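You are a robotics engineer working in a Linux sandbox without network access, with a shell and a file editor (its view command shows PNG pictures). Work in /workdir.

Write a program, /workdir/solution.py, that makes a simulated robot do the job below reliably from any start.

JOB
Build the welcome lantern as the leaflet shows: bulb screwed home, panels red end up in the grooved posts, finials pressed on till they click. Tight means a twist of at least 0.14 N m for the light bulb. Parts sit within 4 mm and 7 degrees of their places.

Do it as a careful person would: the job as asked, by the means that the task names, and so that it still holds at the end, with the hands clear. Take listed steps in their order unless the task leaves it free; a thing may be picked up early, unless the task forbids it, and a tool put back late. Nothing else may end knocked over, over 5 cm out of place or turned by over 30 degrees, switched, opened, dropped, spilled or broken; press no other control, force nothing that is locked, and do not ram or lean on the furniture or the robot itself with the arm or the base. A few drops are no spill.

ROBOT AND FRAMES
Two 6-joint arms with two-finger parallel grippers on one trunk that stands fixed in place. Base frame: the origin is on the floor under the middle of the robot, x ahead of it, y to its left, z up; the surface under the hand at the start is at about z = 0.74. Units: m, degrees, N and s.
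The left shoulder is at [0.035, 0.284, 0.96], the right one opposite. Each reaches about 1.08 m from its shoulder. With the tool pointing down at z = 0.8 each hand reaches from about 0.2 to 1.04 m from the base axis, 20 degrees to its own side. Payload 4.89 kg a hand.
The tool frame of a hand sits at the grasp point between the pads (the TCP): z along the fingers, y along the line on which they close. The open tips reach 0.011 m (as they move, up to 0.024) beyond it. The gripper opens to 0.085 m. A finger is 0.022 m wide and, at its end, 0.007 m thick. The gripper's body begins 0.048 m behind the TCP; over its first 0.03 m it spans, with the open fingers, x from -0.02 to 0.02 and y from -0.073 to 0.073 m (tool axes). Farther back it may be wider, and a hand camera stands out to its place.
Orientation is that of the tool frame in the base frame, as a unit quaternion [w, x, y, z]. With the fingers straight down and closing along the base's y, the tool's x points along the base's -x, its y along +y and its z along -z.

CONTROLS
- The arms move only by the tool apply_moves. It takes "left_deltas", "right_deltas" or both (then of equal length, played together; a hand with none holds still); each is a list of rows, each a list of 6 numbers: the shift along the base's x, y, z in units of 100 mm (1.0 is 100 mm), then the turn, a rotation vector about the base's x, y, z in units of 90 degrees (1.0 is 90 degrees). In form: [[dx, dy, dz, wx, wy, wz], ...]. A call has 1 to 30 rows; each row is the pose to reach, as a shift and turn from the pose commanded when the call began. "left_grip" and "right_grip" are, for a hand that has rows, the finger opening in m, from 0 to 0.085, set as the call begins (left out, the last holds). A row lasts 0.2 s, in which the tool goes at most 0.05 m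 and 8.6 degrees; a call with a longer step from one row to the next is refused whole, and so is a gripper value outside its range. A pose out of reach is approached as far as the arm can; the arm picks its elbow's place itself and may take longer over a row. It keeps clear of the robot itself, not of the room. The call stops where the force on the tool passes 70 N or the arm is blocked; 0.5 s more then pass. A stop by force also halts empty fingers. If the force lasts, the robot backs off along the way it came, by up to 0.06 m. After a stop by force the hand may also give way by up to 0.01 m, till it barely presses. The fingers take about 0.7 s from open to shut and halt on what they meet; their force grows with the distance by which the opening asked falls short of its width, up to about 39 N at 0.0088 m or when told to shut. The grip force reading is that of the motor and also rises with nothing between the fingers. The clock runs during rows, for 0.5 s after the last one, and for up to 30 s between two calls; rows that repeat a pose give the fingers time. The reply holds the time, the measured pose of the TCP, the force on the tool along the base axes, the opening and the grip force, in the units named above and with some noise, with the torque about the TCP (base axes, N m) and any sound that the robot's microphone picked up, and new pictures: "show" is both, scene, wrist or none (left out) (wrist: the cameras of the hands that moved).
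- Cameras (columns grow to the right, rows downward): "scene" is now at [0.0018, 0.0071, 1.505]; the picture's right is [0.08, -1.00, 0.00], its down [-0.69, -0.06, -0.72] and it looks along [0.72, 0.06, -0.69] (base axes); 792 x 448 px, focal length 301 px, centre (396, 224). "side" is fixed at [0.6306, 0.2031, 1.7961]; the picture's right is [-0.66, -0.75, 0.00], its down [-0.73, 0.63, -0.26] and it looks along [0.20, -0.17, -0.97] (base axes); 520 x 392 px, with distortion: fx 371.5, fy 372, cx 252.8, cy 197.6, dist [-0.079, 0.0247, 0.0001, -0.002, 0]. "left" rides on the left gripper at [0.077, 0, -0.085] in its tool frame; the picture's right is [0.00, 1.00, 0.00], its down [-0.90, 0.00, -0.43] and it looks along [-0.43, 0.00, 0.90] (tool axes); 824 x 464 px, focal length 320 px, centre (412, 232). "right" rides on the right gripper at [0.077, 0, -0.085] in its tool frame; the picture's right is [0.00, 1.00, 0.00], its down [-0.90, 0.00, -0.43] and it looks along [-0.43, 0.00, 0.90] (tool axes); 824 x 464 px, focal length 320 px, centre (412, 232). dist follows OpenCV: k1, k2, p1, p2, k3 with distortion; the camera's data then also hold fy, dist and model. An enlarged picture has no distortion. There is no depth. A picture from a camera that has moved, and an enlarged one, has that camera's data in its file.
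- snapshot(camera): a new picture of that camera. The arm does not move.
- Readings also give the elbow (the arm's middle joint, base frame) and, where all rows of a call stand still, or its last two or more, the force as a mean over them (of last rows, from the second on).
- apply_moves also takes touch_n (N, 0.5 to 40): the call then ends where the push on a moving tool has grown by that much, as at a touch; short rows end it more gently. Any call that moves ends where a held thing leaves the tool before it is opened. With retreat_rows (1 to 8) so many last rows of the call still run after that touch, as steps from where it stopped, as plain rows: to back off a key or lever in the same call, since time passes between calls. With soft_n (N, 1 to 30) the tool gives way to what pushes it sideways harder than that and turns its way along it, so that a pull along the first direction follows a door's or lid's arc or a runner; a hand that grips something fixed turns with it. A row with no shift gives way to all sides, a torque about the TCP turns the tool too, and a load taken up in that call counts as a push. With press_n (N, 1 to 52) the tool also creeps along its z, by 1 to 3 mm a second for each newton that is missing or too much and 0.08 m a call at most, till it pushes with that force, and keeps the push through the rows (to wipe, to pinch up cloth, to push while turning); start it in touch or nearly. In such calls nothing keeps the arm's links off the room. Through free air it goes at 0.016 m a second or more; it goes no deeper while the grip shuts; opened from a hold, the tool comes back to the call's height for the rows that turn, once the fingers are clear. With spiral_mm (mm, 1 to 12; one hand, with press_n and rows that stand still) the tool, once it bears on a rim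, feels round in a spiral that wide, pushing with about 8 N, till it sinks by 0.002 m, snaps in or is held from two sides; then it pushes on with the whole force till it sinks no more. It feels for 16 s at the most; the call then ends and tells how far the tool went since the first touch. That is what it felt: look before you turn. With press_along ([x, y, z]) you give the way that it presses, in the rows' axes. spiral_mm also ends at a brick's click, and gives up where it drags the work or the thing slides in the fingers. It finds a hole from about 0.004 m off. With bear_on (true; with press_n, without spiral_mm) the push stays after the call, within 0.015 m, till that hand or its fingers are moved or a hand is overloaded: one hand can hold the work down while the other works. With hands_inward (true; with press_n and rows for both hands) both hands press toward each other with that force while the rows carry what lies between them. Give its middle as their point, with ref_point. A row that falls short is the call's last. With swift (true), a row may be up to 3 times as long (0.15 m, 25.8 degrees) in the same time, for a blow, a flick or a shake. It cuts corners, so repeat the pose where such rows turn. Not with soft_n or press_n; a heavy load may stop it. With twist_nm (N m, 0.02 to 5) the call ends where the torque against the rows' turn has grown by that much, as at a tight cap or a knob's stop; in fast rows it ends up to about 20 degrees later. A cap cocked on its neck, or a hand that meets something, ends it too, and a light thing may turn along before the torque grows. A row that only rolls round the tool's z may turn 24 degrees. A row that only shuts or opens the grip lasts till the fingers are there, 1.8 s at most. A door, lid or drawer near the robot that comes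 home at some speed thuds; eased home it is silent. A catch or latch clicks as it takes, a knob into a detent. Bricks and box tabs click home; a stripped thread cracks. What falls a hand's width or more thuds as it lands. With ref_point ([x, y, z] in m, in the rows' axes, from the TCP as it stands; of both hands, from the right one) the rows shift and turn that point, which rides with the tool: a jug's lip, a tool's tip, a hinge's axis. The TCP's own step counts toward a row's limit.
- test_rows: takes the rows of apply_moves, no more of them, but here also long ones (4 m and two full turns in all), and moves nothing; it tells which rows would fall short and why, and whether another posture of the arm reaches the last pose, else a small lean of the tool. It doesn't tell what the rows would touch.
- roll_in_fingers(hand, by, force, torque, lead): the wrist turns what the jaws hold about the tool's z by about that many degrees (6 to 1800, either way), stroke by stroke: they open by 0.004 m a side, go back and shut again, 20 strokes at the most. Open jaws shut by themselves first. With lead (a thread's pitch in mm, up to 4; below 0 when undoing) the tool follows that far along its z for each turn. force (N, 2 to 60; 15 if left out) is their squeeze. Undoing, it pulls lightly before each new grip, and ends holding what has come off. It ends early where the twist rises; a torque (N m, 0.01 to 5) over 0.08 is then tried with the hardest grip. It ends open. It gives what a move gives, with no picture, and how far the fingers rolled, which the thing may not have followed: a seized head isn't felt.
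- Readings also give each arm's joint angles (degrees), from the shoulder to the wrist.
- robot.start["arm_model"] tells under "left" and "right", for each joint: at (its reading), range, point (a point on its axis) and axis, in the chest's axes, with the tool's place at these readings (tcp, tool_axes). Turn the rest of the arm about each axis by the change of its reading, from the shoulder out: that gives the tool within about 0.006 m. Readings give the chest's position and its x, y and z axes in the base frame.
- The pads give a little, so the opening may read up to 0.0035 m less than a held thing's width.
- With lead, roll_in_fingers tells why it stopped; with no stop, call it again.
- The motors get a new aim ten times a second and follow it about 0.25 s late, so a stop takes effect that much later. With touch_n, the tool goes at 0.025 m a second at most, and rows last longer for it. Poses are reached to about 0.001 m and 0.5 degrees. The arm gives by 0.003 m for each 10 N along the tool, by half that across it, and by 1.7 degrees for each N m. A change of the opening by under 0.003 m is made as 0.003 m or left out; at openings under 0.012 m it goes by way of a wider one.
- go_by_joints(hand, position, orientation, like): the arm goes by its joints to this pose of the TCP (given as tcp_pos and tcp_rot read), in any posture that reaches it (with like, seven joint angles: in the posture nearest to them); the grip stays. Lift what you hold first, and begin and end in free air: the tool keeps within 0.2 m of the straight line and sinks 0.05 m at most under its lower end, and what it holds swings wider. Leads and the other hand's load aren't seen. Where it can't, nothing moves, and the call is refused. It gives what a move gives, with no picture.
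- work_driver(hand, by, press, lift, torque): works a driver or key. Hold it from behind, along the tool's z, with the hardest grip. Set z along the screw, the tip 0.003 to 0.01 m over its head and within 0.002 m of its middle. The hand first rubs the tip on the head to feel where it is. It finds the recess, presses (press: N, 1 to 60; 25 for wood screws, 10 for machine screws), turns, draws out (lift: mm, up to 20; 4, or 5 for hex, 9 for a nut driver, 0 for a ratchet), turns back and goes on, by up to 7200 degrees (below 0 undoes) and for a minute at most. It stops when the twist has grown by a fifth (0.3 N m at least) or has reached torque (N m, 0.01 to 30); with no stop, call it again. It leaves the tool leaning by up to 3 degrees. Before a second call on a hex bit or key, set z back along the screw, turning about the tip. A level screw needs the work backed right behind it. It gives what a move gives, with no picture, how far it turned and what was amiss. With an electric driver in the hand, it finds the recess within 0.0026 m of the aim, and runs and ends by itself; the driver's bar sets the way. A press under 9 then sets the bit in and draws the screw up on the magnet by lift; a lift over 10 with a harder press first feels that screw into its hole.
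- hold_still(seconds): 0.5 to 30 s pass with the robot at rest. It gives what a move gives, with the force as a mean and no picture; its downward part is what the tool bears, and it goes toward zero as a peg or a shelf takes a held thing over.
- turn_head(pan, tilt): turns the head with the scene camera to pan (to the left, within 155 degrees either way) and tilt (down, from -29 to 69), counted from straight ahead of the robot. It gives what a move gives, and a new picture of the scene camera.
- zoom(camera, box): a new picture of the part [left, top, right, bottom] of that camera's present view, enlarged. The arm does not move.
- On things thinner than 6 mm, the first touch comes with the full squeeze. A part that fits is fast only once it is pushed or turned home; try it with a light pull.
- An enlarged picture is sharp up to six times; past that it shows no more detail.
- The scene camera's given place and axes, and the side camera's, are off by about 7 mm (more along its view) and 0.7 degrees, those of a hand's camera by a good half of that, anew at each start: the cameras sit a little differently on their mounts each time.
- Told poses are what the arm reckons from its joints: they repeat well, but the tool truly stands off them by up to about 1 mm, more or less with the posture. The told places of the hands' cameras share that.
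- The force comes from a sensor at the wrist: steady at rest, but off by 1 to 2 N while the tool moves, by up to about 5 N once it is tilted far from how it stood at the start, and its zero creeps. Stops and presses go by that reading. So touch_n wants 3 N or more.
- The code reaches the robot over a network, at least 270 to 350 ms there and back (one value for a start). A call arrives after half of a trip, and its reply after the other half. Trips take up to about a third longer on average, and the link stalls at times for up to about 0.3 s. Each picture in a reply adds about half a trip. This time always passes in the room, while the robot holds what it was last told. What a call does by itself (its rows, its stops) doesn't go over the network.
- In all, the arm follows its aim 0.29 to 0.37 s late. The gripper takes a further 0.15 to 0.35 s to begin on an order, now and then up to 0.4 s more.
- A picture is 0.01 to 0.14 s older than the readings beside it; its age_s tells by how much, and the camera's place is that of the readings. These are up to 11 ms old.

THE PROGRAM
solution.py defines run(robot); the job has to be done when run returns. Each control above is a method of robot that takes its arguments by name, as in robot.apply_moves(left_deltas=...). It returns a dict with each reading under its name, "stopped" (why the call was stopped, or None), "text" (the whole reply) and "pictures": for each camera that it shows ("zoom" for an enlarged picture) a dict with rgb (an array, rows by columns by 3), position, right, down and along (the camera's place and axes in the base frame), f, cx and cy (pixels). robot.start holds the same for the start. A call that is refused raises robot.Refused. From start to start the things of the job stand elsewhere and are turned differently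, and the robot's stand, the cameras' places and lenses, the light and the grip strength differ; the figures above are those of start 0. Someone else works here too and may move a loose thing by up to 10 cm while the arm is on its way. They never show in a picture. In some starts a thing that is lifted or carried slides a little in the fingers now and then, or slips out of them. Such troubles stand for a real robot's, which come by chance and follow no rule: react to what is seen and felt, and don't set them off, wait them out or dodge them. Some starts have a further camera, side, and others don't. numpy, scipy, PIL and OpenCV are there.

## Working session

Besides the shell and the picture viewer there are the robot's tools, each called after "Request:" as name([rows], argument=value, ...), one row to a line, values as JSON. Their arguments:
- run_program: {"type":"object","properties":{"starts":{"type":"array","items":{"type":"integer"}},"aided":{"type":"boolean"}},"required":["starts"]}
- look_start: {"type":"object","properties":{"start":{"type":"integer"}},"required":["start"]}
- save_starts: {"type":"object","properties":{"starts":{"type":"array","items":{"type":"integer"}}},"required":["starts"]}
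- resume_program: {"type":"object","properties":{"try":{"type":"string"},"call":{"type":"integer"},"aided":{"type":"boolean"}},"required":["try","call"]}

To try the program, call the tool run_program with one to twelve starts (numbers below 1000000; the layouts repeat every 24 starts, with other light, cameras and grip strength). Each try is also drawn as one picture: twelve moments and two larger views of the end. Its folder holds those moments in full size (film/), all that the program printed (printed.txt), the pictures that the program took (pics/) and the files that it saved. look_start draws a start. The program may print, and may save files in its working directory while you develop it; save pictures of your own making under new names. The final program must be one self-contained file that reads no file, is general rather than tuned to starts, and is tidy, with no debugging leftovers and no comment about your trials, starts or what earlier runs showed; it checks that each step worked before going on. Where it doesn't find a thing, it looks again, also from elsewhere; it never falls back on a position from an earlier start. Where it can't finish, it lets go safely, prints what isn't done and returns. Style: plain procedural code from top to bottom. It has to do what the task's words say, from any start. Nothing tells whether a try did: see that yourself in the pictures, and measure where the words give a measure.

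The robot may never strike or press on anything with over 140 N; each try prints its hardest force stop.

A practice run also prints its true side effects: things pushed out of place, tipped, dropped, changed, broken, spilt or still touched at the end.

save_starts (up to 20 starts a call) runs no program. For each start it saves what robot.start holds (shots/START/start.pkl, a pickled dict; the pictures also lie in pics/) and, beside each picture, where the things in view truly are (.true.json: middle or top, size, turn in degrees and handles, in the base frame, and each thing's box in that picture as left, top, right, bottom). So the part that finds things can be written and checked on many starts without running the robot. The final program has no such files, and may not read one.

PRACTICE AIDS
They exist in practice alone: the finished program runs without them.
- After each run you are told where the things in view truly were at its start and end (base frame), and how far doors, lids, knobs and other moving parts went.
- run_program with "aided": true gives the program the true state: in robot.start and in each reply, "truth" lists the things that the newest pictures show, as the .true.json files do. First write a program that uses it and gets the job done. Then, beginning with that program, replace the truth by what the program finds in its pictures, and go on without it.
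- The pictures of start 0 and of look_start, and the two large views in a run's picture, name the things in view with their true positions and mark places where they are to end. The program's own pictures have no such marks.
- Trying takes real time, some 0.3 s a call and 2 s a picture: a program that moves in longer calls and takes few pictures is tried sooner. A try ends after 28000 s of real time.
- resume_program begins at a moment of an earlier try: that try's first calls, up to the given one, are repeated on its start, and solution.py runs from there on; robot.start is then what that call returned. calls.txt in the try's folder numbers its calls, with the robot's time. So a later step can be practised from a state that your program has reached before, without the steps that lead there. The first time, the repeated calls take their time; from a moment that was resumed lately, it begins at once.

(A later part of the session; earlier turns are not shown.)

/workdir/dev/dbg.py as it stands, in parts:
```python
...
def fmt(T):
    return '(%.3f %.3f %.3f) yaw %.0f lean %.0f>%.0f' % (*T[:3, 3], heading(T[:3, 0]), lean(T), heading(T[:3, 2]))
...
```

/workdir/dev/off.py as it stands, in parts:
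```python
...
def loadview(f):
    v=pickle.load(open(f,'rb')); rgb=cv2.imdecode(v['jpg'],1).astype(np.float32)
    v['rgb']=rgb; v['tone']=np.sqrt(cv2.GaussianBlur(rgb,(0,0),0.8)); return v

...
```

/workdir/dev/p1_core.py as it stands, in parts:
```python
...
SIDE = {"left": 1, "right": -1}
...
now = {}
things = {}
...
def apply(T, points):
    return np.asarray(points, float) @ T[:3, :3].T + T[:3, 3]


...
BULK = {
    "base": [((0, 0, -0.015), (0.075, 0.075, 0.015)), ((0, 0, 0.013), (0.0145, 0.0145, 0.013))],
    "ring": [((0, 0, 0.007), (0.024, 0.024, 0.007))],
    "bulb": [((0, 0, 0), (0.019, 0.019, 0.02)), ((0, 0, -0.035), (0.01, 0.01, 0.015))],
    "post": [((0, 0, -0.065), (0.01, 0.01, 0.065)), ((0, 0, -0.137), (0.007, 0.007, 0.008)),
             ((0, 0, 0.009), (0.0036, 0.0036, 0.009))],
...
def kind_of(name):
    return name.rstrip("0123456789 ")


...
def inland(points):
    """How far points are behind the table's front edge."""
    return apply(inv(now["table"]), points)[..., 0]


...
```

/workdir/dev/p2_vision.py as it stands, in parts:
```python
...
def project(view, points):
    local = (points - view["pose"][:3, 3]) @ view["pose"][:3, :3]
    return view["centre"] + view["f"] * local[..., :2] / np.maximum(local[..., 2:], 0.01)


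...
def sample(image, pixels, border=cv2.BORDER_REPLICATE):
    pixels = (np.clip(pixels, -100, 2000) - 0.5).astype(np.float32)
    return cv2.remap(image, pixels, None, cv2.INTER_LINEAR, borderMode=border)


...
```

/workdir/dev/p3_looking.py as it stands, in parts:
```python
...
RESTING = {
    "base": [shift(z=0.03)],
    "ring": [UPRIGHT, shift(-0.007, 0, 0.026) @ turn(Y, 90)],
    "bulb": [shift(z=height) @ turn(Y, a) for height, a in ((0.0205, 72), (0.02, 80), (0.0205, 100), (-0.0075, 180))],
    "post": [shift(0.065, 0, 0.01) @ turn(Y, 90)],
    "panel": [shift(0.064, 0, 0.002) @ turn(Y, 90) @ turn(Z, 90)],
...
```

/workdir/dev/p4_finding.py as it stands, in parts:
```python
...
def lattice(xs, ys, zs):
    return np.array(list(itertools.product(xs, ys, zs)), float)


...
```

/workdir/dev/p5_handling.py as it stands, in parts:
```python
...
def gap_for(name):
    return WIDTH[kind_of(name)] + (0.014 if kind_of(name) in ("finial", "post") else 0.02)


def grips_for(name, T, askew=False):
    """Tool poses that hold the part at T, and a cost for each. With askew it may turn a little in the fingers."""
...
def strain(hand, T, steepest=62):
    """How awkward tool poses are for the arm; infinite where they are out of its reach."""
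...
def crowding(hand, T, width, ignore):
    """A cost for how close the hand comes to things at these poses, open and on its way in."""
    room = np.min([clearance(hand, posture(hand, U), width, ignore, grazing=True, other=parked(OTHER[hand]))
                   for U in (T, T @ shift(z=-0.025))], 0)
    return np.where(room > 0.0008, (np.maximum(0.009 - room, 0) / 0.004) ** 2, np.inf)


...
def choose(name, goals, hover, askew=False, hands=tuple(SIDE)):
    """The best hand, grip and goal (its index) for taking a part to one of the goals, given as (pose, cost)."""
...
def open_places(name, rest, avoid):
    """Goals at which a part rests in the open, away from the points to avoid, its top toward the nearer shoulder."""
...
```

```bash
cd /workdir && sed -n 140,460p dev/p1_core.py
```

```text
    at_end = np.arccos((stretch ** 2 + FOREARM ** 2 - UPPER_ARM ** 2) / (2 * stretch * FOREARM))
    return 90 + np.degrees(at_end - np.arctan2(Q[:, 2], Q[:, 1]) - Q[:, 3])


def within_reach(Q, span=ARM_SPAN):
    stretch = np.hypot(Q[:, 1], Q[:, 2])
    dip, swing, roll = np.degrees(Q[:, 3:]).T
    allowed = np.all([(abs(Q - q) > (0.1, 0.05, 0.05, 0.15, 0.1, 0.3)).any(1) for q in barred], 0)
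    return ((stretch < span) & (Q[:, 1] > 0.2) & (dip > -100) & (dip < 70) & (abs(swing) < 66) & (abs(roll) < 168)
            & (wrist_bend(Q) < 268) & allowed)


def arm_links(hand, Q):
    """Tool poses for postures, and points along the forearm and the wrist."""
    pan, reach, height, dip = Q[:, 0:1], Q[:, 1:2], Q[:, 2:3], Q[:, 3:4]
    out = np.cos(pan) * X + np.sin(pan) * Y
    inward = SIDE[hand] * (np.sin(pan) * X - np.cos(pan) * Y)
    stretch = np.minimum(np.hypot(reach, height), UPPER_ARM + FOREARM)
    raised = np.arctan2(height, reach) + np.arccos(
        np.clip((stretch ** 2 + UPPER_ARM ** 2 - FOREARM ** 2) / (2 * stretch * UPPER_ARM), -1, 1))
    elbow = shoulder(hand) + UPPER_ARM * (np.cos(raised) * out + np.sin(raised) * Z)
    end = shoulder(hand) + reach * out + height * Z
    bend = end + WRIST_OFFSET * inward
    wrist = bend + WRIST_LINK * (np.cos(dip) * out - np.sin(dip) * Z)
    T = np.tile(np.eye(4), (len(Q), 1, 1))
    T[:, :3, :3] = (Rotation.from_euler("z", pan) * Rotation.from_euler("YXZ", Q[:, 3:])).as_matrix() @ DOWN[:3, :3]
    T[:, :3, 3] = wrist + TOOL * T[:, :3, 2]
    points = [elbow + (end - elbow) * k for k in (0.2, 0.4, 0.6, 0.8, 1)]
    return T, np.stack(points + [(end + bend) / 2, bend, 1.2 * bend - 0.2 * wrist, wrist], 1)


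def fingertip(width):
    """How far the fingers reach beyond the TCP at this opening."""
    return np.sqrt(0.0575 ** 2 - (width / 2 - 0.0055) ** 2) - 0.033


@functools.cache
def gripper_balls(width):
    """The gripper and its camera as balls (x, y, z, radius) in the tool frame."""
    tip, y = fingertip(width), width / 2
    half = [(0.0075, y + 0.0035, tip - d, 0.0035) for d in (0.006, 0.013, 0.02, 0.027, 0.034)]
    half += [(0.003, y + 0.0035, tip - 0.0035, 0.0035), (0.01, y + 0.001, tip - 0.001, 0.0014),
             (0.01, y + 0.006, tip - 0.001, 0.0014), (0.002, y + 0.007, tip - 0.018, 0.006),
             (0.002, y + 0.008, tip - 0.03, 0.007), (0.007, y + 0.008, tip - 0.044, 0.012),
             (0.006, y + 0.023, tip - 0.051, 0.009), (0.004, y / 2 + 0.037, -0.055, 0.014),
             (0.002, y / 4 + 0.043, -0.075, 0.018), (0, 0.015, -0.068, 0.02)]
    balls = [(a * x, b * y, z, r) for x, y, z, r in half for a in (-1, 1) for b in (-1, 1)]
    balls += [(0, 0, z, 0.042) for z in (-0.108, -0.14, -0.17, -0.2)] + [(0, 0, -0.26, 0.05)]
    return np.array(balls + [(0.081, 0, -0.095, 0.027), (0.058, 0, -0.12, 0.02)])


# ---------------------------------------------------------------- the things' bulk

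# Boxes (middle, half size) in each kind's own frame. Origins: base and frame, middle of the top face;
# ring and finial, middle of the underside; bulb, middle of the globe; post and panel, middle of the top
# of the body; racks and leaflet, on the table. The z axis is the one that points up in the lantern.
BULK = {
    "base": [((0, 0, -0.015), (0.075, 0.075, 0.015)), ((0, 0, 0.013), (0.0145, 0.0145, 0.013))],
    "ring": [((0, 0, 0.007), (0.024, 0.024, 0.007))],
    "bulb": [((0, 0, 0), (0.019, 0.019, 0.02)), ((0, 0, -0.035), (0.01, 0.01, 0.015))],
    "post": [((0, 0, -0.065), (0.01, 0.01, 0.065)), ((0, 0, -0.137), (0.007, 0.007, 0.008)),
             ((0, 0, 0.009), (0.0036, 0.0036, 0.009))],
    "panel": [((0, 0, -0.064), (0.049, 0.002, 0.064))],
    "frame": [((0, 0, -0.004), (0.075, 0.075, 0.004))],
    "finial": [((0, 0, 0.012), (0.0085, 0.0085, 0.012))],
    "post rack": [((0, 0, 0.011), (0.035, 0.125, 0.011))],
    "panel rack": [((0, 0, 0.012), (0.06, 0.1, 0.012))],
    "spacer": [((0, 0, 0.006), (0.07, 0.07, 0.006))],
    "leaflet": [((0.1, 0, 0.15), (0.1, 0.21, 0.15))],
}


# How thick things are where the fingers take them.
WIDTH = {"base": 0.029, "ring": 0.052, "bulb": 0.041, "post": 0.02, "panel": 0.004, "frame": 0.033, "finial": 0.0185}


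def kind_of(name):
    return name.rstrip("0123456789 ")


def small_loose_parts():
    return [name for name in things if kind_of(name) in ("ring", "bulb", "finial") and name not in mounted]


def bulk_balls(name, T):
    """Points on a thing's boxes as small balls, placed by T."""
    points = []
    for middle, half in BULK[kind_of(name)]:
        steps = [np.linspace(-h, h, int(h / 0.012) + 2) for h in half]
        points += [np.add(middle, p) for p in itertools.product(*steps)]
    return np.c_[apply(T, points), np.zeros(len(points))]


def distance_to(points, name, T):
    """Distance of points from a thing at T; below zero inside it."""
    local = T[:3, :3].T @ points.reshape(-1, 3).T - (T[:3, 3] @ T[:3, :3])[:, None]
    beyond = [abs(local - np.reshape(centre, (3, 1))) - np.reshape(half, (3, 1)) for centre, half in BULK[kind_of(name)]]
    gaps = [np.sqrt((np.maximum(b, 0) ** 2).sum(0)) + np.minimum(b.max(0), 0) for b in beyond]
    return np.min(gaps, 0).reshape(points.shape[:-1])


def distance_to_things(points, ignore=()):
    """Distance of each point from the nearest thing that is not ignored."""
    gap = np.full(points.shape[:-1], 1.0)
    for name, T in things.items():
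        if name not in ignore:
            gap = np.minimum(gap, distance_to(points, name, T))
    return gap


def inland(points):
    """How far points are behind the table's front edge."""
    return apply(inv(now["table"]), points)[..., 0]


def distance_to_table(points):
    return np.maximum(points[..., 2] - TABLE, -inland(points))


def parked(hand):
    return at((0.42, 0.58 * SIDE[hand], 1.1), pointing())


def arm_balls(hand, T, width=0.085):
    """The whole arm as balls in the base frame, with its tool at T."""
    balls, links = gripper_balls(width), arm_links(hand, posture(hand, T))[1][0]
    return np.vstack([np.c_[apply(T, balls[:, :3]), balls[:, 3]], np.c_[links, np.full(len(links), 0.06)]])


def clearance(hand, Q, width, ignore=(), load=None, grazing=False, other=None):
    """For each posture, the room left round the arm, the gripper and the load (balls in the tool frame).

    With grazing, fingers and load may come close to the table. The other arm counts where it is now, or with
    its tool at the pose given.
    """
    if not len(Q):
        return np.zeros(0)
    T, links = arm_links(hand, Q)
    balls = gripper_balls(width) if load is None else np.vstack([gripper_balls(width), load])
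    centres = np.concatenate([placed(T, balls[:, :3]), links], 1)
    radii = np.r_[balls[:, 3], np.full(links.shape[1], 0.07)]
    stout = radii > 0.011
    room = np.minimum(distance_to_things(centres, ignore) - radii,
                      (distance_to_table(centres) - radii) * np.where(grazing & ~stout, 6, 1)).min(1)
    arm = arm_balls(OTHER[hand], tool(OTHER[hand]) if other is None else other)
    arm = arm[arm[:, 3] > 0.011]
    gaps = (cdist(centres[:, stout].reshape(-1, 3), arm[:, :3]) - arm[:, 3]).min(1).reshape(len(Q), -1) - radii[stout]
    return np.minimum(room, gaps.min(1) - 0.05)


# ---------------------------------------------------------------- moving

def call(control, **arguments):
    """Uses one of the robot's controls and keeps its readings."""
    try:
        reply = getattr(now["robot"], control)(**arguments)
    except now["robot"].Refused as refusal:
        raise Trouble(f"{control} was refused: {refusal}") from refusal
    now.update(reply)
    now["clicked"] = now.get("clicked") or any(word in reply["text"] for word in ("heard: snap", "heard: click"))
    if 'heard' in reply['text'] or reply['stopped'] and 'as much as was asked' not in reply['stopped']: log('      >', control, now['t'], reply['stopped'], [l for l in reply['text'].split('\n') if 'heard' in l]) #D
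    if 'out of reach' in reply['text']: log(fmt(tool('left') @ DOWN), fmt(tool('right') @ DOWN), '      >', [l[:200] for l in reply['text'].split('\n') if 'out of reach' in l]) #D
    return reply


def tool(hand):
    w, x, y, z = now[hand + "_tcp_rot"]
    T = shift(*now[hand + "_tcp_pos"])
    T[:3, :3] = Rotation.from_quat([x, y, z, w]).as_matrix()
    return T


def opening(hand):
    return float(now[hand + "_width"])


def force(hand):
    return np.array(now[hand + "_force"], float)


def play(hand, poses, grip=None, **options):
    """Runs through these poses, one a row. Returns why the robot stopped early, or None."""
    for first in range(0, len(poses), 30):
        start = tool(hand)
        steps = [difference(start, T) for T in poses[first:first + 30]]
        arguments = {hand + "_deltas": [[float(v) for v in np.r_[d * 10, w / 90]] for d, w in steps]}
        if grip is not None and first == 0:
            arguments[hand + "_grip"] = float(grip)
        stopped = call("apply_moves", **arguments, **options)["stopped"]
        if hand in held and ("left the tool" in (stopped or "") or opening(hand) < now["held width"] / 2):
            log('SLIP', held[hand][0], 'at', fmt(tool(hand) @ held[hand][1]), 'after', round(now['t'] - now['t grip'], 1), 's') #D
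            raise Trouble(f"the {kind_of(held.pop(hand)[0])} slipped out of the fingers")
        if "would meet the other arm" in now["text"]:
            raise InTheWay("the arms are in each other's way")
        if stopped:
            return stopped
    return None


def between(A, B, step):
    """Poses from A to B, at most step and 6 degrees apart."""
    d, w = difference(A, B)
    n = int(max(np.linalg.norm(d) / step, np.linalg.norm(w) / 6)) + 1
    return [at(A[:3, 3] + d * k / n, turn(w, k / n) @ A) for k in range(1, n + 1)]


def straight(hand, goal, step=0.02, rest=1, grip=None, **options):
    """A straight move with rows of at most that length, then some rows of rest."""
    return play(hand, between(tool(hand), goal, step) + [goal] * rest, grip, **options)


def settle(hand, goal):
    """Takes up what the arm still lacks of a pose in free air."""
    for _ in range(3):
        distance, angle = apart(tool(hand), goal)
        if distance < 0.0003 and angle < 0.15:
            return
        straight(hand, goal)


def set_grip(hand, width):
    play(hand, [tool(hand)] * 4, width)


def hazard(points):
    """How bad it would be to lose a load at these points: high up, near the table's edge or over the lantern's opening."""
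    inward = abs(apply(inv(things["base"]), points)[..., :2]).max(-1) if "base" in things else 1
    return 10 * (points[..., 2] - TABLE) + 30 * rise(-inland(points), -0.14, 0) ** 2 + 6 * rise(-inward, -0.065, -0.045)


def through(*corners):
    """Postures in small steps from one of these to the next."""
    return np.vstack([np.linspace(p, q, int(np.max(abs(q - p) * [70, 100, 100, 25, 25, 15])) + 2)
                      for p, q in zip(corners, corners[1:])])


def ways_out(hand, q, width, load):
    """Short ways from a posture into the open: straight on, or after a step aside, raised, and then to some side."""
    def via(q, up, pan=0.0, back=0.0):
        height = min(q[2] + up, 0.6)
        return np.r_[q[0] + pan, min(max(q[1] - back, 0.25), np.sqrt(ARM_SPAN ** 2 - height ** 2)), height, q[3:]]

    near = np.array([via(q, 0.01, pan, back) for pan in (0, -0.04, 0.04) for back in (0, -0.03, 0.03)])
    aside = near[clearance(hand, near, width, load=load, grazing=True).argmax()]
    sides = [(0, 0), (0, 0.12)] if load is None else list(itertools.product((0, -0.12, 0.12), (0, -0.08, 0.08)))
    return [through(q, p, via(p, up), via(p, up, *side))
            for p in (q, aside) for up in (0, 0.02, 0.05, 0.09, 0.15, 0.23, 0.32) for side in sides]


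def route(hand, goal, width):
    """Postures along a short free way to the goal; with a load, along the one with the least hazard."""
    first, last = posture(hand, tool(hand))[0], posture(hand, goal)[0]
    load = bulk_balls(*held[hand]) if hand in held else None
    ends = clearance(hand, np.array([first, last]), width, load=load)
    centre = np.zeros((1, 3)) if load is None else load[:, :3].mean(0, keepdims=True)

    def cost(path):
        weights = 1 if load is None else 1 + hazard(path[..., 1:, :])
        return (np.linalg.norm(np.diff(path, axis=-2), axis=-1) * weights).sum(-1)

    def shortfall(Q):
        path = arm_links(hand, Q)[0][:, :3, 3]
        wanted = np.minimum(ends[0] + 0.3 * np.linalg.norm(path - tool(hand)[:3, 3], axis=1),
                            ends[1] + 0.3 * np.linalg.norm(path - goal[:3, 3], axis=1))
        room = clearance(hand, Q, width, load=load)
        if wrist_bend(Q).max() > 271 or room.min() < min(0.008, ends.min() - 0.001):
            return np.inf
        return max((np.minimum(wanted - 0.003, 0.03) - room).max(), 0)

    legs = [ways_out(hand, q, width, load) for q in (first, last)]
    leaving, arriving = [[placed(arm_links(hand, Q)[0], centre)[:, 0] for Q in ways] for ways in legs]
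    crossings = np.linspace(np.array([path[-1] for path in leaving])[:, None], [path[-1] for path in arriving], 9, axis=2)
    costs = cost(crossings) + np.add.outer([1.2 * cost(path) for path in leaving], [1.2 * cost(path) for path in arriving])
    if load is not None:
        lower_half = min(np.ptp(apply(T, load[:, :3])[:, 2]) for T in (tool(hand), goal)) / 2
        costs += 2 * (distance_to_things(crossings[:, :, 1:-1] - lower_half * Z) < 0.03).any(2)
    leg_shortfall = functools.cache(lambda end, k: shortfall(legs[end][k]))
    best, offered, checks = (np.inf, None), 0, 0
    for i, j in zip(*np.unravel_index(np.argsort(costs, axis=None, kind="stable"), costs.shape)):
        offered += leg_shortfall(0, i) < best[0] and leg_shortfall(1, j) < best[0]
        # The longer the search lasts, the more of the ways on offer are passed over.
        if offered > checks + checks ** 2 // 60:
            crossing, checks = through(legs[0][i][-1], legs[1][j][-1]), checks + 1
            worst = max(shortfall(crossing[::2]), leg_shortfall(0, i), leg_shortfall(1, j))
            if worst < best[0]:
                best = (worst, np.vstack([legs[0][i], crossing, legs[1][j][::-1]]))
        if best[0] == 0:
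            break
    if best[1] is None:
        raise Trouble("no free way for the " + hand + " hand")
    return best[1]


def travel(hand, goal, grip=None, step=0.036):
    """Takes the hand through free air to a pose."""
    if not within_reach(posture(hand, goal), ARM_SPAN + 0.005)[0]:
        raise Trouble("a pose is out of reach")
    poses = np.concatenate([[tool(hand)], arm_links(hand, route(hand, goal, max(opening(hand), grip or 0)))[0]])
    pieces = [difference(A, B) for A, B in zip(poses, poses[1:])]
    clock = np.cumsum([0] + [max(np.linalg.norm(d) / step, np.linalg.norm(w) / 7.5, 1e-6) for d, w in pieces])
    ease = [0.3, 0.9] if clock[-1] > 2 else []
    times = np.linspace(sum(ease[1:]), clock[-1] - sum(ease[1:]), int(clock[-1] - 2 * sum(ease[1:])) + 2)[1:]
    rows = []
    for t in ease + list(times) + [clock[-1] - e for e in ease[:1]]:
        k = min(np.searchsorted(clock, t, side="right"), len(pieces)) - 1
        part = (t - clock[k]) / (clock[k + 1] - clock[k])
        rows.append(at(poses[k][:3, 3] + pieces[k][0] * part, turn(pieces[k][1], part) @ poses[k]))
    stopped = play(hand, rows + [goal] * 2, grip)
    distance, angle = apart(tool(hand), goal)
    if stopped:
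        raise Trouble(f"the {hand} hand did not arrive: {stopped}")
    if distance > 0.008 or angle > 3:
        if apart(goal, parked(hand))[0] > 0.1:
            barred.append(posture(hand, goal)[0])
        raise Trouble(f"the {hand} hand fell short of its goal")


def park(hand):
    if apart(tool(hand), parked(hand))[0] > 0.02:
        travel(hand, parked(hand))
```

```bash
cd /workdir && ls runs/033_start150/pics | sed -n 50,90p | tr '\n' ' '; sed -n 1,60p runs/033_start150/log.txt | grep "found\|seat" | tail -19; sed -n 108,145p runs/033_start150/log.txt | grep -v "cand\|still\|found"; grep -n -B8 -A14 "TROUBLE bulb" runs/031_start126/log.txt | grep -v "cand\|still\|found"
```

```text
082_zoom.png 084_zoom.json 084_zoom.png 100_zoom.json 100_zoom.png 103_zoom.json 103_zoom.png 106_zoom.json 106_zoom.png 123_zoom.json 123_zoom.png 125_zoom.json 125_zoom.png 128_zoom.json 128_zoom.png 129_zoom.json 129_zoom.png 135_left.json 135_left.png 137_left.json 137_left.png 139_left.json 139_left.png 143_right.json 143_right.png 145_right.json 145_right.png 147_right.json 147_right.png 151_zoom.json 151_zoom.png 154_zoom.json 154_zoom.png 156_zoom.json 156_zoom.png 171_zoom.json 171_zoom.png 175_zoom.json 175_zoom.png 177_zoom.json 177_zoom.png   found leaflet (1.063 -0.017 0.740) yaw -6 lean 29>-6 merit 0.57 
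  found base (0.892 -0.014 0.770) yaw 58 lean 0>0 score 1.75 
  found frame (0.724 0.210 0.762) yaw 92 lean 0>0 score 1.69 
  found panel rack (0.897 -0.268 0.740) yaw 140 lean 0>0 score 1.45 
  seat panel (0.945 -0.211 0.873) yaw 140 lean 0>0 
  seat panel (0.881 -0.287 0.873) yaw 140 lean 0>0 
  seat panel (0.848 -0.326 0.873) yaw 140 lean 0>0 
  seat panel (0.913 -0.249 0.873) yaw 140 lean 0>0 
  found post rack (0.897 0.353 0.740) yaw 174 lean 0>0 score 1.57 
  seat post (0.908 0.452 0.892) yaw 174 lean 0>0 
  seat post (0.892 0.303 0.892) yaw 174 lean 0>0 
  seat post (0.903 0.403 0.892) yaw 174 lean 0>0 
  seat post (0.897 0.353 0.892) yaw 174 lean 0>0 
  found ring (0.734 -0.095 0.740) yaw -72 lean 0>0 merit 0.90 
  found finial 1 (0.619 -0.015 0.748) yaw 130 lean 84>130 merit 0.83 
  found finial 2 (0.695 0.046 0.748) yaw 51 lean 84>51 merit 0.83 
  found finial 3 (0.643 -0.248 0.740) yaw 66 lean 0>0 merit 0.81 
  found finial 4 (0.699 -0.397 0.748) yaw 1 lean 84>1 merit 0.80 
  found bulb (0.967 0.272 0.760) yaw -73 lean 72>-73 merit 0.65 
 37 t 472 seated ring right (0.710 0.000 0.772) yaw -113 lean 0>-158 share 0.89 
===== bulb 472.0
 38 t 484 examine bulb left (0.968 0.269 0.760) yaw 152 lean 100>-28 share 0.73 
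 39 t 491 examine bulb left (0.968 0.268 0.760) yaw 152 lean 100>-28 share 0.72 
 40 t 497 examine bulb left (0.967 0.268 0.760) yaw 152 lean 100>-28 share 0.76 
 41 t 502 examine bulb left (0.967 0.267 0.760) yaw -169 lean 100>-28 share 0.70 
 42 t 509 examine bulb left (0.968 0.268 0.760) yaw -169 lean 100>-28 share 0.62 
   grip bulb left (0.966 0.269 0.771) yaw 152 lean 8>152 [0.0006 0.0503]
   touched [ 0.0007 -0.0004 -0.0446] [ 0.1 -0.4  1.8]
   closed on bulb 0.0612 0.0 [ 0.1 -0.4  1.8] off [ 0.0007 -0.0004 -0.0446]
TROUBLE bulb the fingers did not close on the bulb
STATE 188 528.4
===== search 528.4
===== bulb 572.0
 49 t 585 examine bulb left (0.968 0.268 0.760) yaw -30 lean 72>-30 share 0.73 
 50 t 590 examine bulb left (0.967 0.267 0.760) yaw -31 lean 72>-31 share 0.59 
 51 t 596 examine bulb left (0.968 0.268 0.760) yaw 152 lean 100>-28 share 0.78 
 52 t 601 examine bulb left (0.967 0.267 0.760) yaw 152 lean 100>-28 share 0.65 
 53 t 608 examine bulb left (0.968 0.268 0.760) yaw 152 lean 100>-28 share 0.75 
   grip bulb left (0.967 0.269 0.772) yaw 122 lean 8>122 [0.0014 0.1418]
   closed on bulb 0.0425 43.1 [0.3 0.1 0.4] off [ 0.0007 -0.0006  0.0001]
   set down bulb (0.740 0.410 0.760) yaw 102 lean 72>164 left 0.003
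===== bulb 641.6
 54 t 644 examine bulb left (0.746 0.422 0.760) yaw 144 lean 80>144 share 0.68 
 55 t 650 examine bulb left (0.746 0.422 0.760) yaw 144 lean 72>144 share 0.70 
 56 t 663 examine bulb left (0.746 0.422 0.762) yaw 143 lean 72>144 share 0.79 
   grip bulb left (0.741 0.425 0.774) yaw 144 lean 30>144 [0.0013 0.3296]
   closed on bulb 0.04 42.8 [ 0.  -1.1  1. ] off [ 0.0005 -0.0004  0.0001]
 60 t 691 held bulb right (0.709 0.000 0.858) yaw -23 lean 2>89 share 0.82 
92- 29 t 388 examine bulb left (0.968 0.267 0.760) yaw 152 lean 100>-28 share 0.75 err [-1 -1  1] yaw 15 tilt 100
93- 30 t 394 examine bulb left (0.968 0.267 0.760) yaw 151 lean 100>-29 share 0.70 err [-1 -1  1] yaw 15 tilt 100
94- 31 t 400 examine bulb left (0.968 0.268 0.760) yaw 152 lean 100>-28 share 0.76 err [ 0 -1  1] yaw 15 tilt 100
95- 32 t 404 examine bulb left (0.968 0.267 0.760) yaw -174 lean 100>-28 share 0.71 err [ 0 -1  0] yaw 15 tilt 100
96- 33 t 411 examine bulb left (0.968 0.268 0.760) yaw -174 lean 100>-28 share 0.74 err [0 0 0] yaw 15 tilt 100
97-   grip bulb left (0.967 0.269 0.771) yaw 152 lean 8>152 [0.0006 0.0322]
98-   touched [ 0.0005  0.0001 -0.0447] [ 0.  -0.1  1.7]
99-   closed on bulb 0.0611 0.0 [ 0.  -0.1  1.7] off [ 0.0005  0.0001 -0.0447]
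100:TROUBLE bulb the fingers did not close on the bulb
101-STATE 163 430.6
102-===== bulb 430.6
103- 34 t 436 examine bulb left (0.968 0.267 0.760) yaw 152 lean 100>-28 share 0.79 err [ 0 -1  1] yaw 15 tilt 100
104- 35 t 441 examine bulb left (0.969 0.267 0.760) yaw -178 lean 100>-28 share 0.72 err [ 0 -1  0] yaw 15 tilt 100
105- 36 t 447 examine bulb left (0.968 0.267 0.760) yaw -178 lean 100>-28 share 0.78 err [ 0 -1  0] yaw 15 tilt 100
106- 37 t 451 examine bulb left (0.968 0.267 0.760) yaw -178 lean 100>-28 share 0.72 err [ 0 -1  0] yaw 15 tilt 100
107- 38 t 458 examine bulb left (0.968 0.268 0.760) yaw -178 lean 100>-28 share 0.73 err [ 0 -1  0] yaw 15 tilt 100
108-   grip bulb left (0.968 0.269 0.772) yaw 122 lean 8>122 [0.0006 0.0579]
109-   closed on bulb 0.0429 30.4 [-0.2  0.2  0.4] off [-0.0001  0.0008 -0.0005]
110-   set down bulb (0.780 0.350 0.760) yaw 83 lean 72>144 left 0.0015
111-===== bulb 491.2
112- 39 t 494 examine bulb left (0.776 0.345 0.760) yaw 145 lean 72>145 share 0.75 err [ 0 -1  0] yaw -107 tilt 72
113- 40 t 505 examine bulb left (0.775 0.345 0.760) yaw 145 lean 72>145 share 0.75 err [ 0 -1  0] yaw -107 tilt 72
114- 41 t 511 examine bulb left (0.775 0.345 0.762) yaw 145 lean 71>145 share 0.82 err [-1  0  1] yaw -107 tilt 72
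```

```bash
cd /workdir && ls runs/033_start150/pics | grep png | sed -n 42,52p | tr '\n' ' '; python -c "
import cv2,glob,numpy as np
fs=[f for f in sorted(glob.glob('runs/033_start150/pics/1[78]*_zoom.png'))][-4:]
print(fs)
ims=[cv2.resize(cv2.imread(f),(660,400)) for f in fs]
cv2.imwrite('/tmp/m.png',np.vstack([np.hstack(ims[:2]),np.hstack(ims[2:])]))"
```

```text
156_zoom.png 171_zoom.png 175_zoom.png 177_zoom.png 179_zoom.png 191_zoom.png 192_zoom.png 193_zoom.png 194_zoom.png 204_zoom.png 205_zoom.png ['runs/033_start150/pics/171_zoom.png', 'runs/033_start150/pics/175_zoom.png', 'runs/033_start150/pics/177_zoom.png', 'runs/033_start150/pics/179_zoom.png']
```

View /tmp/m.png

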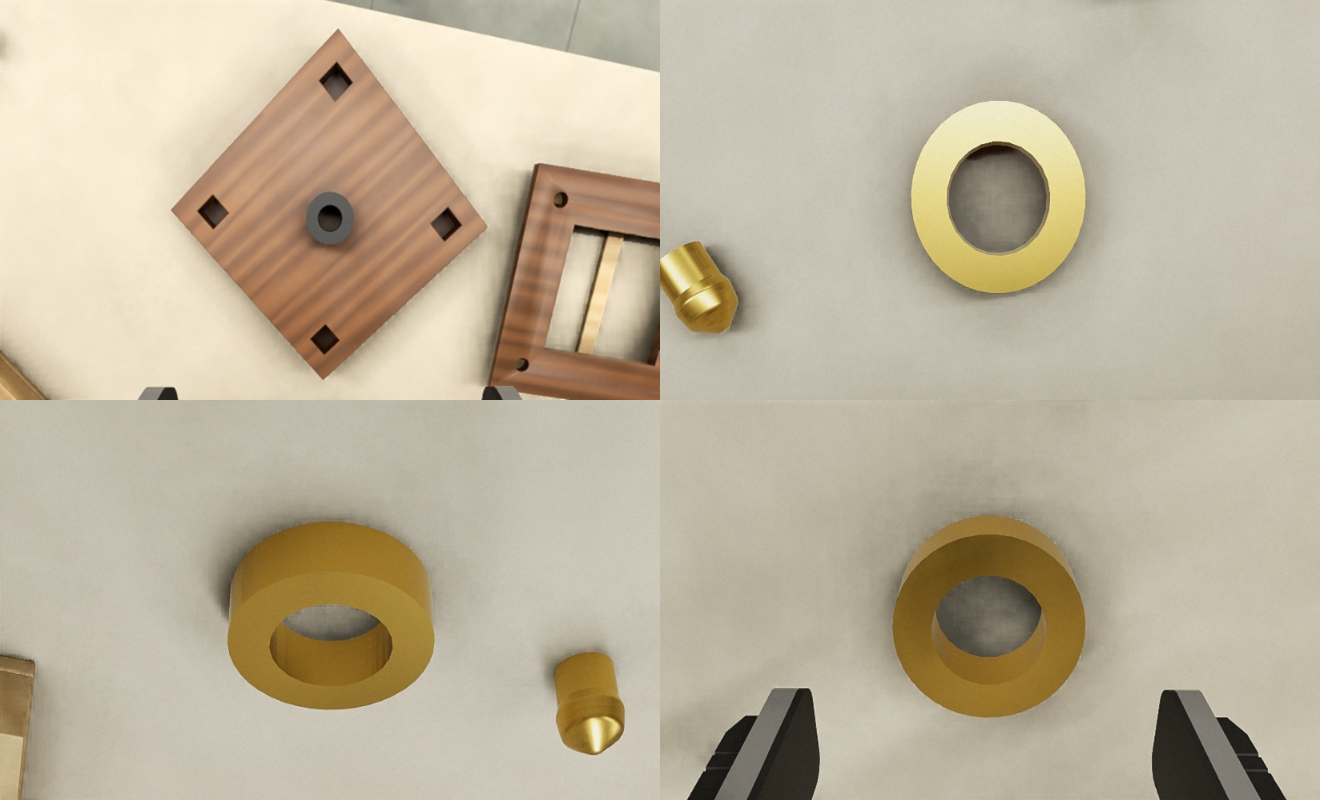

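```bash
cd /workdir && cat > dev/sz.py <<'E'
import cv2,glob,json,sys,numpy as np
fs=sorted(glob.glob(f'/workdir/runs/{sys.argv[1]}/pics/*_zoom.png'))
ks=[k for k,f in enumerate(fs) if json.load(open(f[:-4]+'.json'))['position'][2]>1.4]
k=ks[int(sys.argv[2])]; print(len(ks),fs[k])
cv2.imwrite('/tmp/m.png',np.hstack([cv2.resize(cv2.imread(f),(760,450)) for f in (fs[k-1],fs[k])]))
E
python dev/sz.py 033_start150 1
```

```text
3 /workdir/runs/033_start150/pics/222_zoom.png
```

View /tmp/m.png

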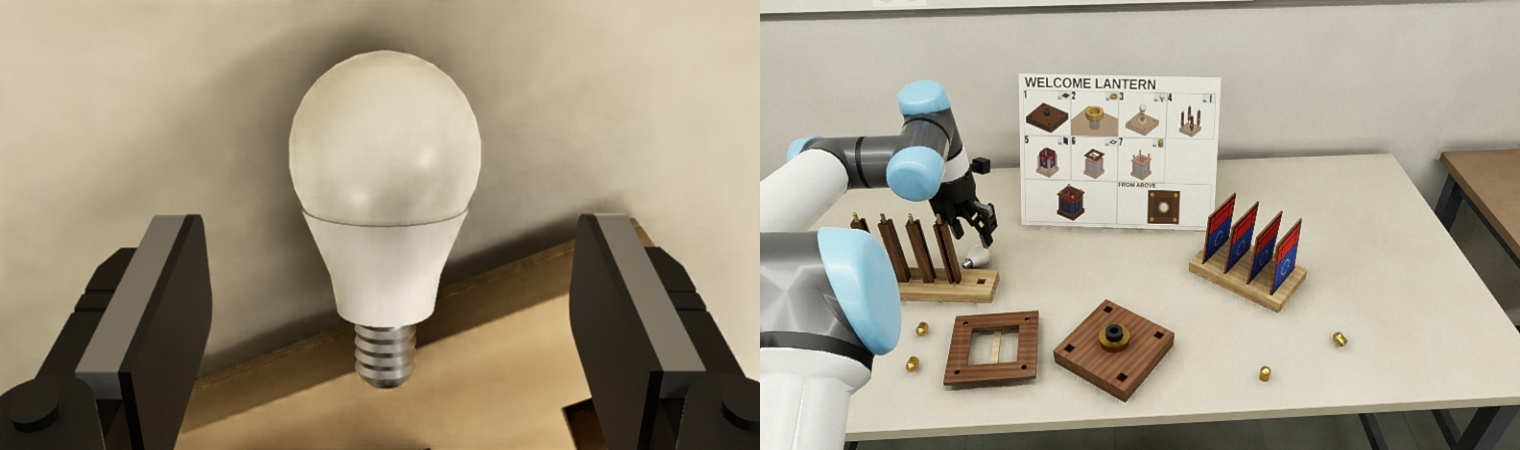

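```bash
cd /workdir && grep -n "spacer" dev/p2_vision.py dev/p3_looking.py | cut -c1-200; grep -n -A14 "^RESTING" dev/p*.py | cut -c1-220; python - <<'E'
import json,glob
for f in sorted(glob.glob('/workdir/shots/*/pics/*scene*.true.json'))[:4]:
    d=json.load(open(f)); d=d if isinstance(d,list) else d.get('things',d)
    for t in d:
        if any(k in t['name'] for k in ('spacer','frame','stick','batten')): print(f[-40:],{k:t[k] for k in t if k!='box'})
E
cat > /tmp/a.py <<'E'
exec(open('/workdir/dev/off.py').read())
v=loadview('/workdir/runs/033_start149/v017_examinefinial1.pkl')
s=pickle.load(open('/workdir/runs/033_start149/state_52.pkl','rb')); now.update(s['now'])
things.update({k:T for k,T in v['around'].items() if kind_of(k) in BULK}); print(list(things))
n='finial 1'; T=things[n]; print(fmt(T), inland(T[:3,3]))
G,c=grips_for(n,T,True); print(len(G))
for h in SIDE:
    st=strain(h,G); cr=crowding(h,G,gap_for(n),[n]); print(h,np.isfinite(st).sum(),np.isfinite(cr).sum(),np.isfinite(st+cr).sum())
goals=open_places(n,RESTING['finial'][0],np.array([.71,0,.74])+lattice(*[np.linspace(-0.11, 0.11, 5)] * 2, [0])); print(len(goals), {tuple(P[:2,3].round(2)) for P,_ in goals})
print(choose(n,goals,.015,True))
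E
python /tmp/a.py
```

```text
dev/p2_vision.py:64:    "spacer": shape([[oblong(70, 70, 0), oblong(70, 70, 1)]]),
dev/p3_looking.py:7:# How each kind rests on the table, at heading zero; the usual way comes first (the frame lies on a spacer).
dev/p3_looking.py:8:RESTING = {
dev/p3_looking.py-9-    "base": [shift(z=0.03)],
dev/p3_looking.py-10-    "ring": [UPRIGHT, shift(-0.007, 0, 0.026) @ turn(Y, 90)],
dev/p3_looking.py-11-    "bulb": [shift(z=height) @ turn(Y, a) for height, a in ((0.0205, 72), (0.02, 80), (0.0205, 100), (-0.0075, 180))],
dev/p3_looking.py-12-    "post": [shift(0.065, 0, 0.01) @ turn(Y, 90)],
dev/p3_looking.py-13-    "panel": [shift(0.064, 0, 0.002) @ turn(Y, 90) @ turn(Z, 90)],
dev/p3_looking.py-14-    "frame": [shift(z=0.022), shift(z=0.008)],
dev/p3_looking.py-15-    "finial": [shift(-0.012, 0, 0.0083) @ turn(Y, 84), UPRIGHT],
dev/p3_looking.py-16-    "post rack": [UPRIGHT],
dev/p3_looking.py-17-    "panel rack": [UPRIGHT],
dev/p3_looking.py-18-    "leaflet": [turn(Y, 29)],
dev/p3_looking.py-19-}
dev/p3_looking.py-20-# Parts that may roll every way between the pads, and the height on their axis at which they are held.
dev/p3_looking.py-21-BELLY = {"bulb": 0, "finial": 0.0142}
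dev/p3_looking.py-22-
workdir/shots/0/pics/000_scene.true.json {'name': 'top frame', 'centre': [0.695, 0.281, 0.758], 'size': [0.15, 0.15, 0.008], 'yaw': -96.0, 'tilt': 0, 'foot_top_z': [0.754, 0.762]}
workdir/shots/1/pics/000_scene.true.json {'name': 'top frame', 'centre': [0.713, 0.256, 0.758], 'size': [0.15, 0.15, 0.008], 'yaw': -84.0, 'tilt': 0, 'foot_top_z': [0.754, 0.762]}
orkdir/shots/10/pics/000_scene.true.json {'name': 'top frame', 'centre': [0.695, 0.173, 0.758], 'size': [0.15, 0.15, 0.008], 'yaw': -98.0, 'tilt': 0, 'foot_top_z': [0.754, 0.762]}
orkdir/shots/11/pics/000_scene.true.json {'name': 'top frame', 'centre': [0.708, 0.419, 0.758], 'size': [0.15, 0.15, 0.008], 'yaw': -67.0, 'tilt': 0, 'foot_top_z': [0.754, 0.762]}
['leaflet', 'base', 'frame', 'spacer', 'panel rack', 'panel 1', 'panel 2', 'panel 3', 'panel 4', 'post rack', 'post 1', 'post 2', 'post 3', 'post 4', 'ring', 'finial 1', 'finial 2', 'finial 3', 'finial 4', 'bulb']
(0.616 -0.017 0.752) yaw 104 lean 104>-87 0.03783863684034172
408
left 359 360 329
right 362 360 326
624 {(np.float64(0.69), np.float64(0.46)), (np.float64(0.7), np.float64(0.46)), (np.float64(0.71), np.float64(-0.29)), (np.float64(0.7), np.float64(-0.29)), (np.float64(0.7), np.float64(0.44)), (np.float64(0.7), np.float64(-0.31)), (np.float64(0.7), np.float64(0.45)), (np.float64(0.71), np.float64(-0.3)), (np.float64(0.69), np.float64(0.44)), (np.float64(0.71), np.float64(-0.31))}
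('right', array([[ 0.04773745, -0.99884015, -0.00628475,  0.61662774],
       [-0.99029493, -0.04814937,  0.1303748 , -0.03415676],
       [-0.13052619,  0.        , -0.99144486,  0.76866095],
       [ 0.        ,  0.        ,  0.        ,  1.        ]]), np.int64(456))
```

```bash
cd /workdir && cat > /tmp/a.py <<'E'
exec(open('/workdir/dev/off.py').read())
ims=[]
for run in ['033_start145','033_start148','033_start155','031_start126']:
    fs=sorted(glob.glob(f'/workdir/runs/{run}/v*survey.pkl'))
    for group in (fs[:6],fs[-6:]):
        vs=[loadview(f) for f in group]
        S=loadview(fs[-1])['around']['spacer']
        v=min(vs,key=lambda v:np.linalg.norm(project(v,S[None,:3,3])[0]-(412,200)))
        g=apply(S,np.stack(np.meshgrid(np.arange(-.09,.09,.0005),np.arange(-.09,.09,.0005),[.014],indexing='xy'),-1)[:,:,0])
        im=sample(v['rgb'],project(v,g)).astype(np.uint8)[...,::-1].copy()
        for k in range(0,361,20): im[k:k+1,::4]=255; im[::4,k:k+1]=255
        ims.append(im)
cv2.imwrite('/tmp/m.png',np.vstack([np.hstack(ims[::2]),np.hstack(ims[1::2])]))
E
python /tmp/a.py
```

```text
(no output)
```

View /tmp/m.png

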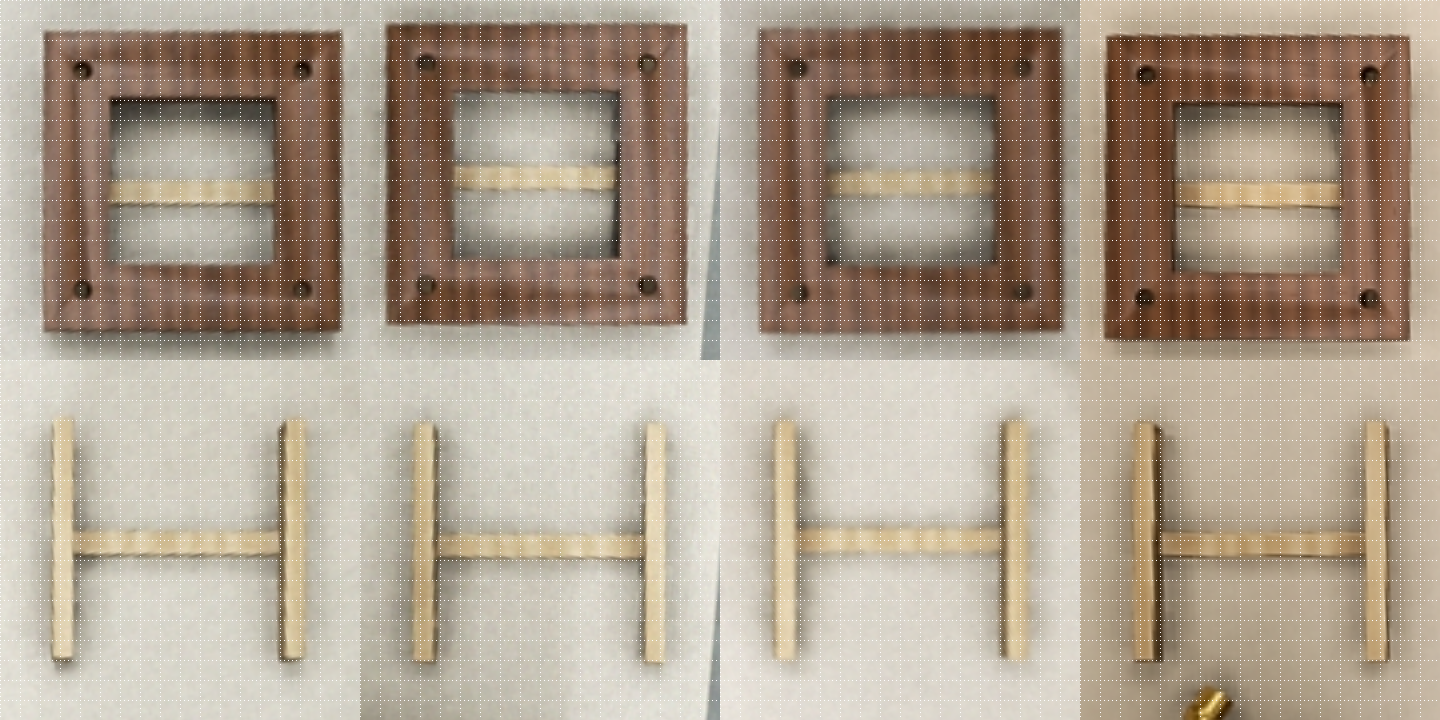

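```bash
cd /workdir && sed -n 1,100p dev/p2_vision.py | cut -c1-200; cat dev/ed.py; cat dev/e15.py
```

```text
# ---------------------------------------------------------------- the parts' shapes

def circle(radius, z, x=0.0, y=0.0, n=24):
    angles = np.arange(n) * 2 * np.pi / n
    return np.c_[x + radius * np.cos(angles), y + radius * np.sin(angles), np.full(n, z)]


def oblong(a, b, z, x=0.0, y=0.0):
    return np.array([(x + a, y + b, z), (x - a, y + b, z), (x - a, y - b, z), (x + a, y - b, z)])


def grooved(z):
    corners = [(-10, -10), (10, -10), (10, -3), (5, -3), (5, 3), (10, 3),
               (10, 10), (3, 10), (3, 5), (-3, 5), (-3, 10), (-10, 10)]
    return np.array([(x, y, z) for x, y in corners])


def lathe(profile):
    return [circle(radius, z) for z, radius in profile]


def shape(solids, rims=()):
    """Faces and edges of solids (stacks of outlines, bottom first) and of flat rims, all given in mm.

    An edge is its two ends and the normals of the two faces that meet in it.
    """
    faces, normals, edges = [], [], []
    for outlines in solids:
        V = np.array([outlines[0] * Z] + list(outlines) + [outlines[-1] * Z]) / 1000
        W = np.roll(V, -1, 1)
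        N = unit(np.cross(W[1:] - V[:-1], V[1:] - W[:-1]))
        N[0], N[-1] = -Z, Z
        faces.append(np.stack([V[:-1], W[:-1], W[1:], V[1:]], 2).reshape(-1, 4, 3))
        normals.append(N.reshape(-1, 3))
        edges.append(np.stack([V[1:-1], W[1:-1], N[:-1], N[1:]], 2).reshape(-1, 4, 3))
        edges.append(np.stack([V[1:-2], V[2:-1], np.roll(N, 1, 1)[1:-1], N[1:-1]], 2).reshape(-1, 4, 3))
    for outline, normal in rims:
        n = np.tile(normal, (len(outline), 1))
        edges.append(np.stack([outline / 1000, np.roll(outline, -1, 0) / 1000, n, 0 * n], 1))
    return {"faces": np.vstack(faces), "normals": np.vstack(normals), "edges": np.vstack(edges)}


CORNERS = [(55, 55), (-55, 55), (-55, -55), (55, -55)]
GLOBE = [(20.5 * np.sin(a), 20.5 * np.cos(a)) for a in np.radians(np.arange(-30, 90, 14))]
SHAPES = {
    "base": shape([[oblong(75, 75, -30), oblong(75, 75, 0)], lathe([(0, 14.5), (26, 14.5)])],
                  [(oblong(7.25, 7.25, 0, x, y), Z) for x, y in CORNERS]),
    "ring": shape([lathe([(0, 26), (14, 26)])], [(circle(15.5, 14), Z)]),
    "bulb": shape([lathe([(-49.5, 4), (-47, 6.7), (-33.5, 6.9)]),
                   lathe([(-33.5, 10.3), (-25.5, 11.7), (-11.2, 18)] + GLOBE)]),
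    "post": shape([[oblong(7, 7, -144), oblong(7, 7, -130)], [grooved(-130), grooved(0)],
                   lathe([(0, 3.6), (16, 3.6), (17.5, 2.4)])]),
    "panel": shape([[oblong(49, 2, -128), oblong(49, 2, 0)]],
                   [(oblong(41.7, half, 2 * side, 0, z)[:, [0, 2, 1]], side * Y)
                    for z, half in ((-26.1, 18.8), (-84.2, 36.8)) for side in (-1, 1)]),
    "pin": shape([lathe([(-8, 3.6), (8, 3.6), (9.5, 2.4)])]),
    "frame": shape([[oblong(75, 75, -8), oblong(75, 75, 0)]],
                   [(oblong(42, 42, 0), Z)] + [(circle(4.7, 0, x, y, 8), Z) for x, y in CORNERS]),
    "finial": shape([lathe([(0, 8.4), (11, 8.4), (14.2, 9.35), (20, 8.45), (25.1, 1.9)])]),
    "post rack": shape([[oblong(35, 125, 0), oblong(35, 125, 22)]]),
    "panel rack": shape([[oblong(60, 100, 0), oblong(60, 100, 24)]]),
    "spacer": shape([[oblong(70, 70, 0), oblong(70, 70, 1)]]),
    "leaflet": shape([[oblong(0.5, 210, 2), oblong(0.5, 210, 302)]]),
}
BARE_BASE = SHAPES["base"]


def place_base(B):
    """Notes where the base stands. Its shape takes in what is mounted: all faces, and edges of posts and frame."""
    things["base"] = now["base was"] = B
    things.update({name: B @ T for name, (_, T) in mounted.items()})
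    parts = [(kind_of(name), SHAPES[kind_of(name)], T) for name, (_, T) in mounted.items()]
    edges = [np.concatenate([apply(T, part["edges"][:, :2]), part["edges"][:, 2:] @ T[:3, :3].T], 1)
             for kind, part, T in parts if kind in ("post", "frame")]
    SHAPES["base"] = {"faces": np.vstack([BARE_BASE["faces"]] + [apply(T, part["faces"]) for _, part, T in parts]),
                      "normals": np.vstack([BARE_BASE["normals"]] + [part["normals"] @ T[:3, :3].T for _, part, T in parts]),
                      "edges": np.vstack([BARE_BASE["edges"]] + edges)}


# ---------------------------------------------------------------- pictures

HAND_CAMERA = at((0.077, 0, -0.085), turn(Y, -25.47) @ turn(Z, 90))
mount_error = {hand: np.eye(4) for hand in SIDE}


def scenery():
    """The things that may hide others. Mounted parts count as one with the base."""
    loose = {name: T for name, T in things.items() if name not in mounted}
    return dict(loose, **{name: tool(hand) @ grip for hand, (name, grip) in held.items()})


def camera_at(hand, T, width=0.085):
    """The hand's camera with the tool at T, and all that may get in its way."""
    own = gripper_balls(width)[:-7]
    other = arm_balls(OTHER[hand], tool(OTHER[hand]), opening(OTHER[hand]))
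    return {"hand": hand, "tool": T, "told": T @ HAND_CAMERA, "pose": T @ HAND_CAMERA @ mount_error[hand],
            "f": 320.4, "centre": np.array([412.0, 232.0]), "size": np.array([824, 464]),
            "robot": np.vstack([np.c_[apply(T, own[:, :3]), own[:, 3]], other]), "around": scenery()}
def sub(f,a,b,n=1):
    f=f if '/' in f else __import__('glob').glob(f'/workdir/dev/{f}_*.py')[0]
    s=open(f).read(); assert s.count(a)>=1,(f,a); open(f,'w').write(s.replace(a,b,n))
def redef(f,name,text):
    """replace a top-level function (or append it after another one when name is 'after X')"""
    import re
    f=__import__('glob').glob(f'/workdir/dev/{f}_*.py')[0]; s=open(f).read()
    after=name.startswith('after '); name=name.split()[-1]
    m=re.search(r'^def '+name+r'\(.*?(?=\n\n\n|\Z)',s,re.S|re.M); assert m,name
    new=(m.group(0).rstrip('\n')+'\n\n\n' if after else '')+text.strip('\n')
    rest=s[m.end():]
    if not text.strip(): rest=rest[3:]
    open(f,'w').write(s[:m.start()]+new+(rest or '\n'))
# practice: the fingers are opened on purpose somewhere in a carry
DROP = {'panel': 0.6, 'post': 0.35, 'frame': 0.5, 'bulb': 0.3, 'ring': 0.3, 'finial': 0.1}
_play, _pick_up = play, pick_up
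def pick_up(hand, name, grip):
    rng = now.setdefault('rng', np.random.default_rng(int(now['robot'].start['left_tcp_pos'][0] * 1e4) + int(now['robot'].start['right_tcp_pos'][1] * -1e4)))
    first = name not in now.setdefault('had', set()); now['had'].add(name)
    now['doom'] = int(rng.integers(3, 34)) if first and rng.random() < DROP.get(kind_of(name), 0) else None
    _pick_up(hand, name, grip)
def play(hand, poses, grip=None, **options):
    k = now.get('doom')
    if hand not in held or k is None or 'touch_n' in options or len(poses) < 4:
        if 'touch_n' in options and hand in held: now['doom'] = None
        return _play(hand, poses, grip, **options)
    if k >= len(poses) - 1:
        now['doom'] = max(k - len(poses), 1); return _play(hand, poses, grip, **options)
    _play(hand, poses[:k], grip); now['doom'] = None
    name, g = held.pop(hand); log('DROPPED', name, 'at', fmt(tool(hand) @ g))
    _play(hand, poses[k:k + 4], opening(hand) + 0.012)
    raise Trouble(f'the {kind_of(name)} was dropped for practice')
```

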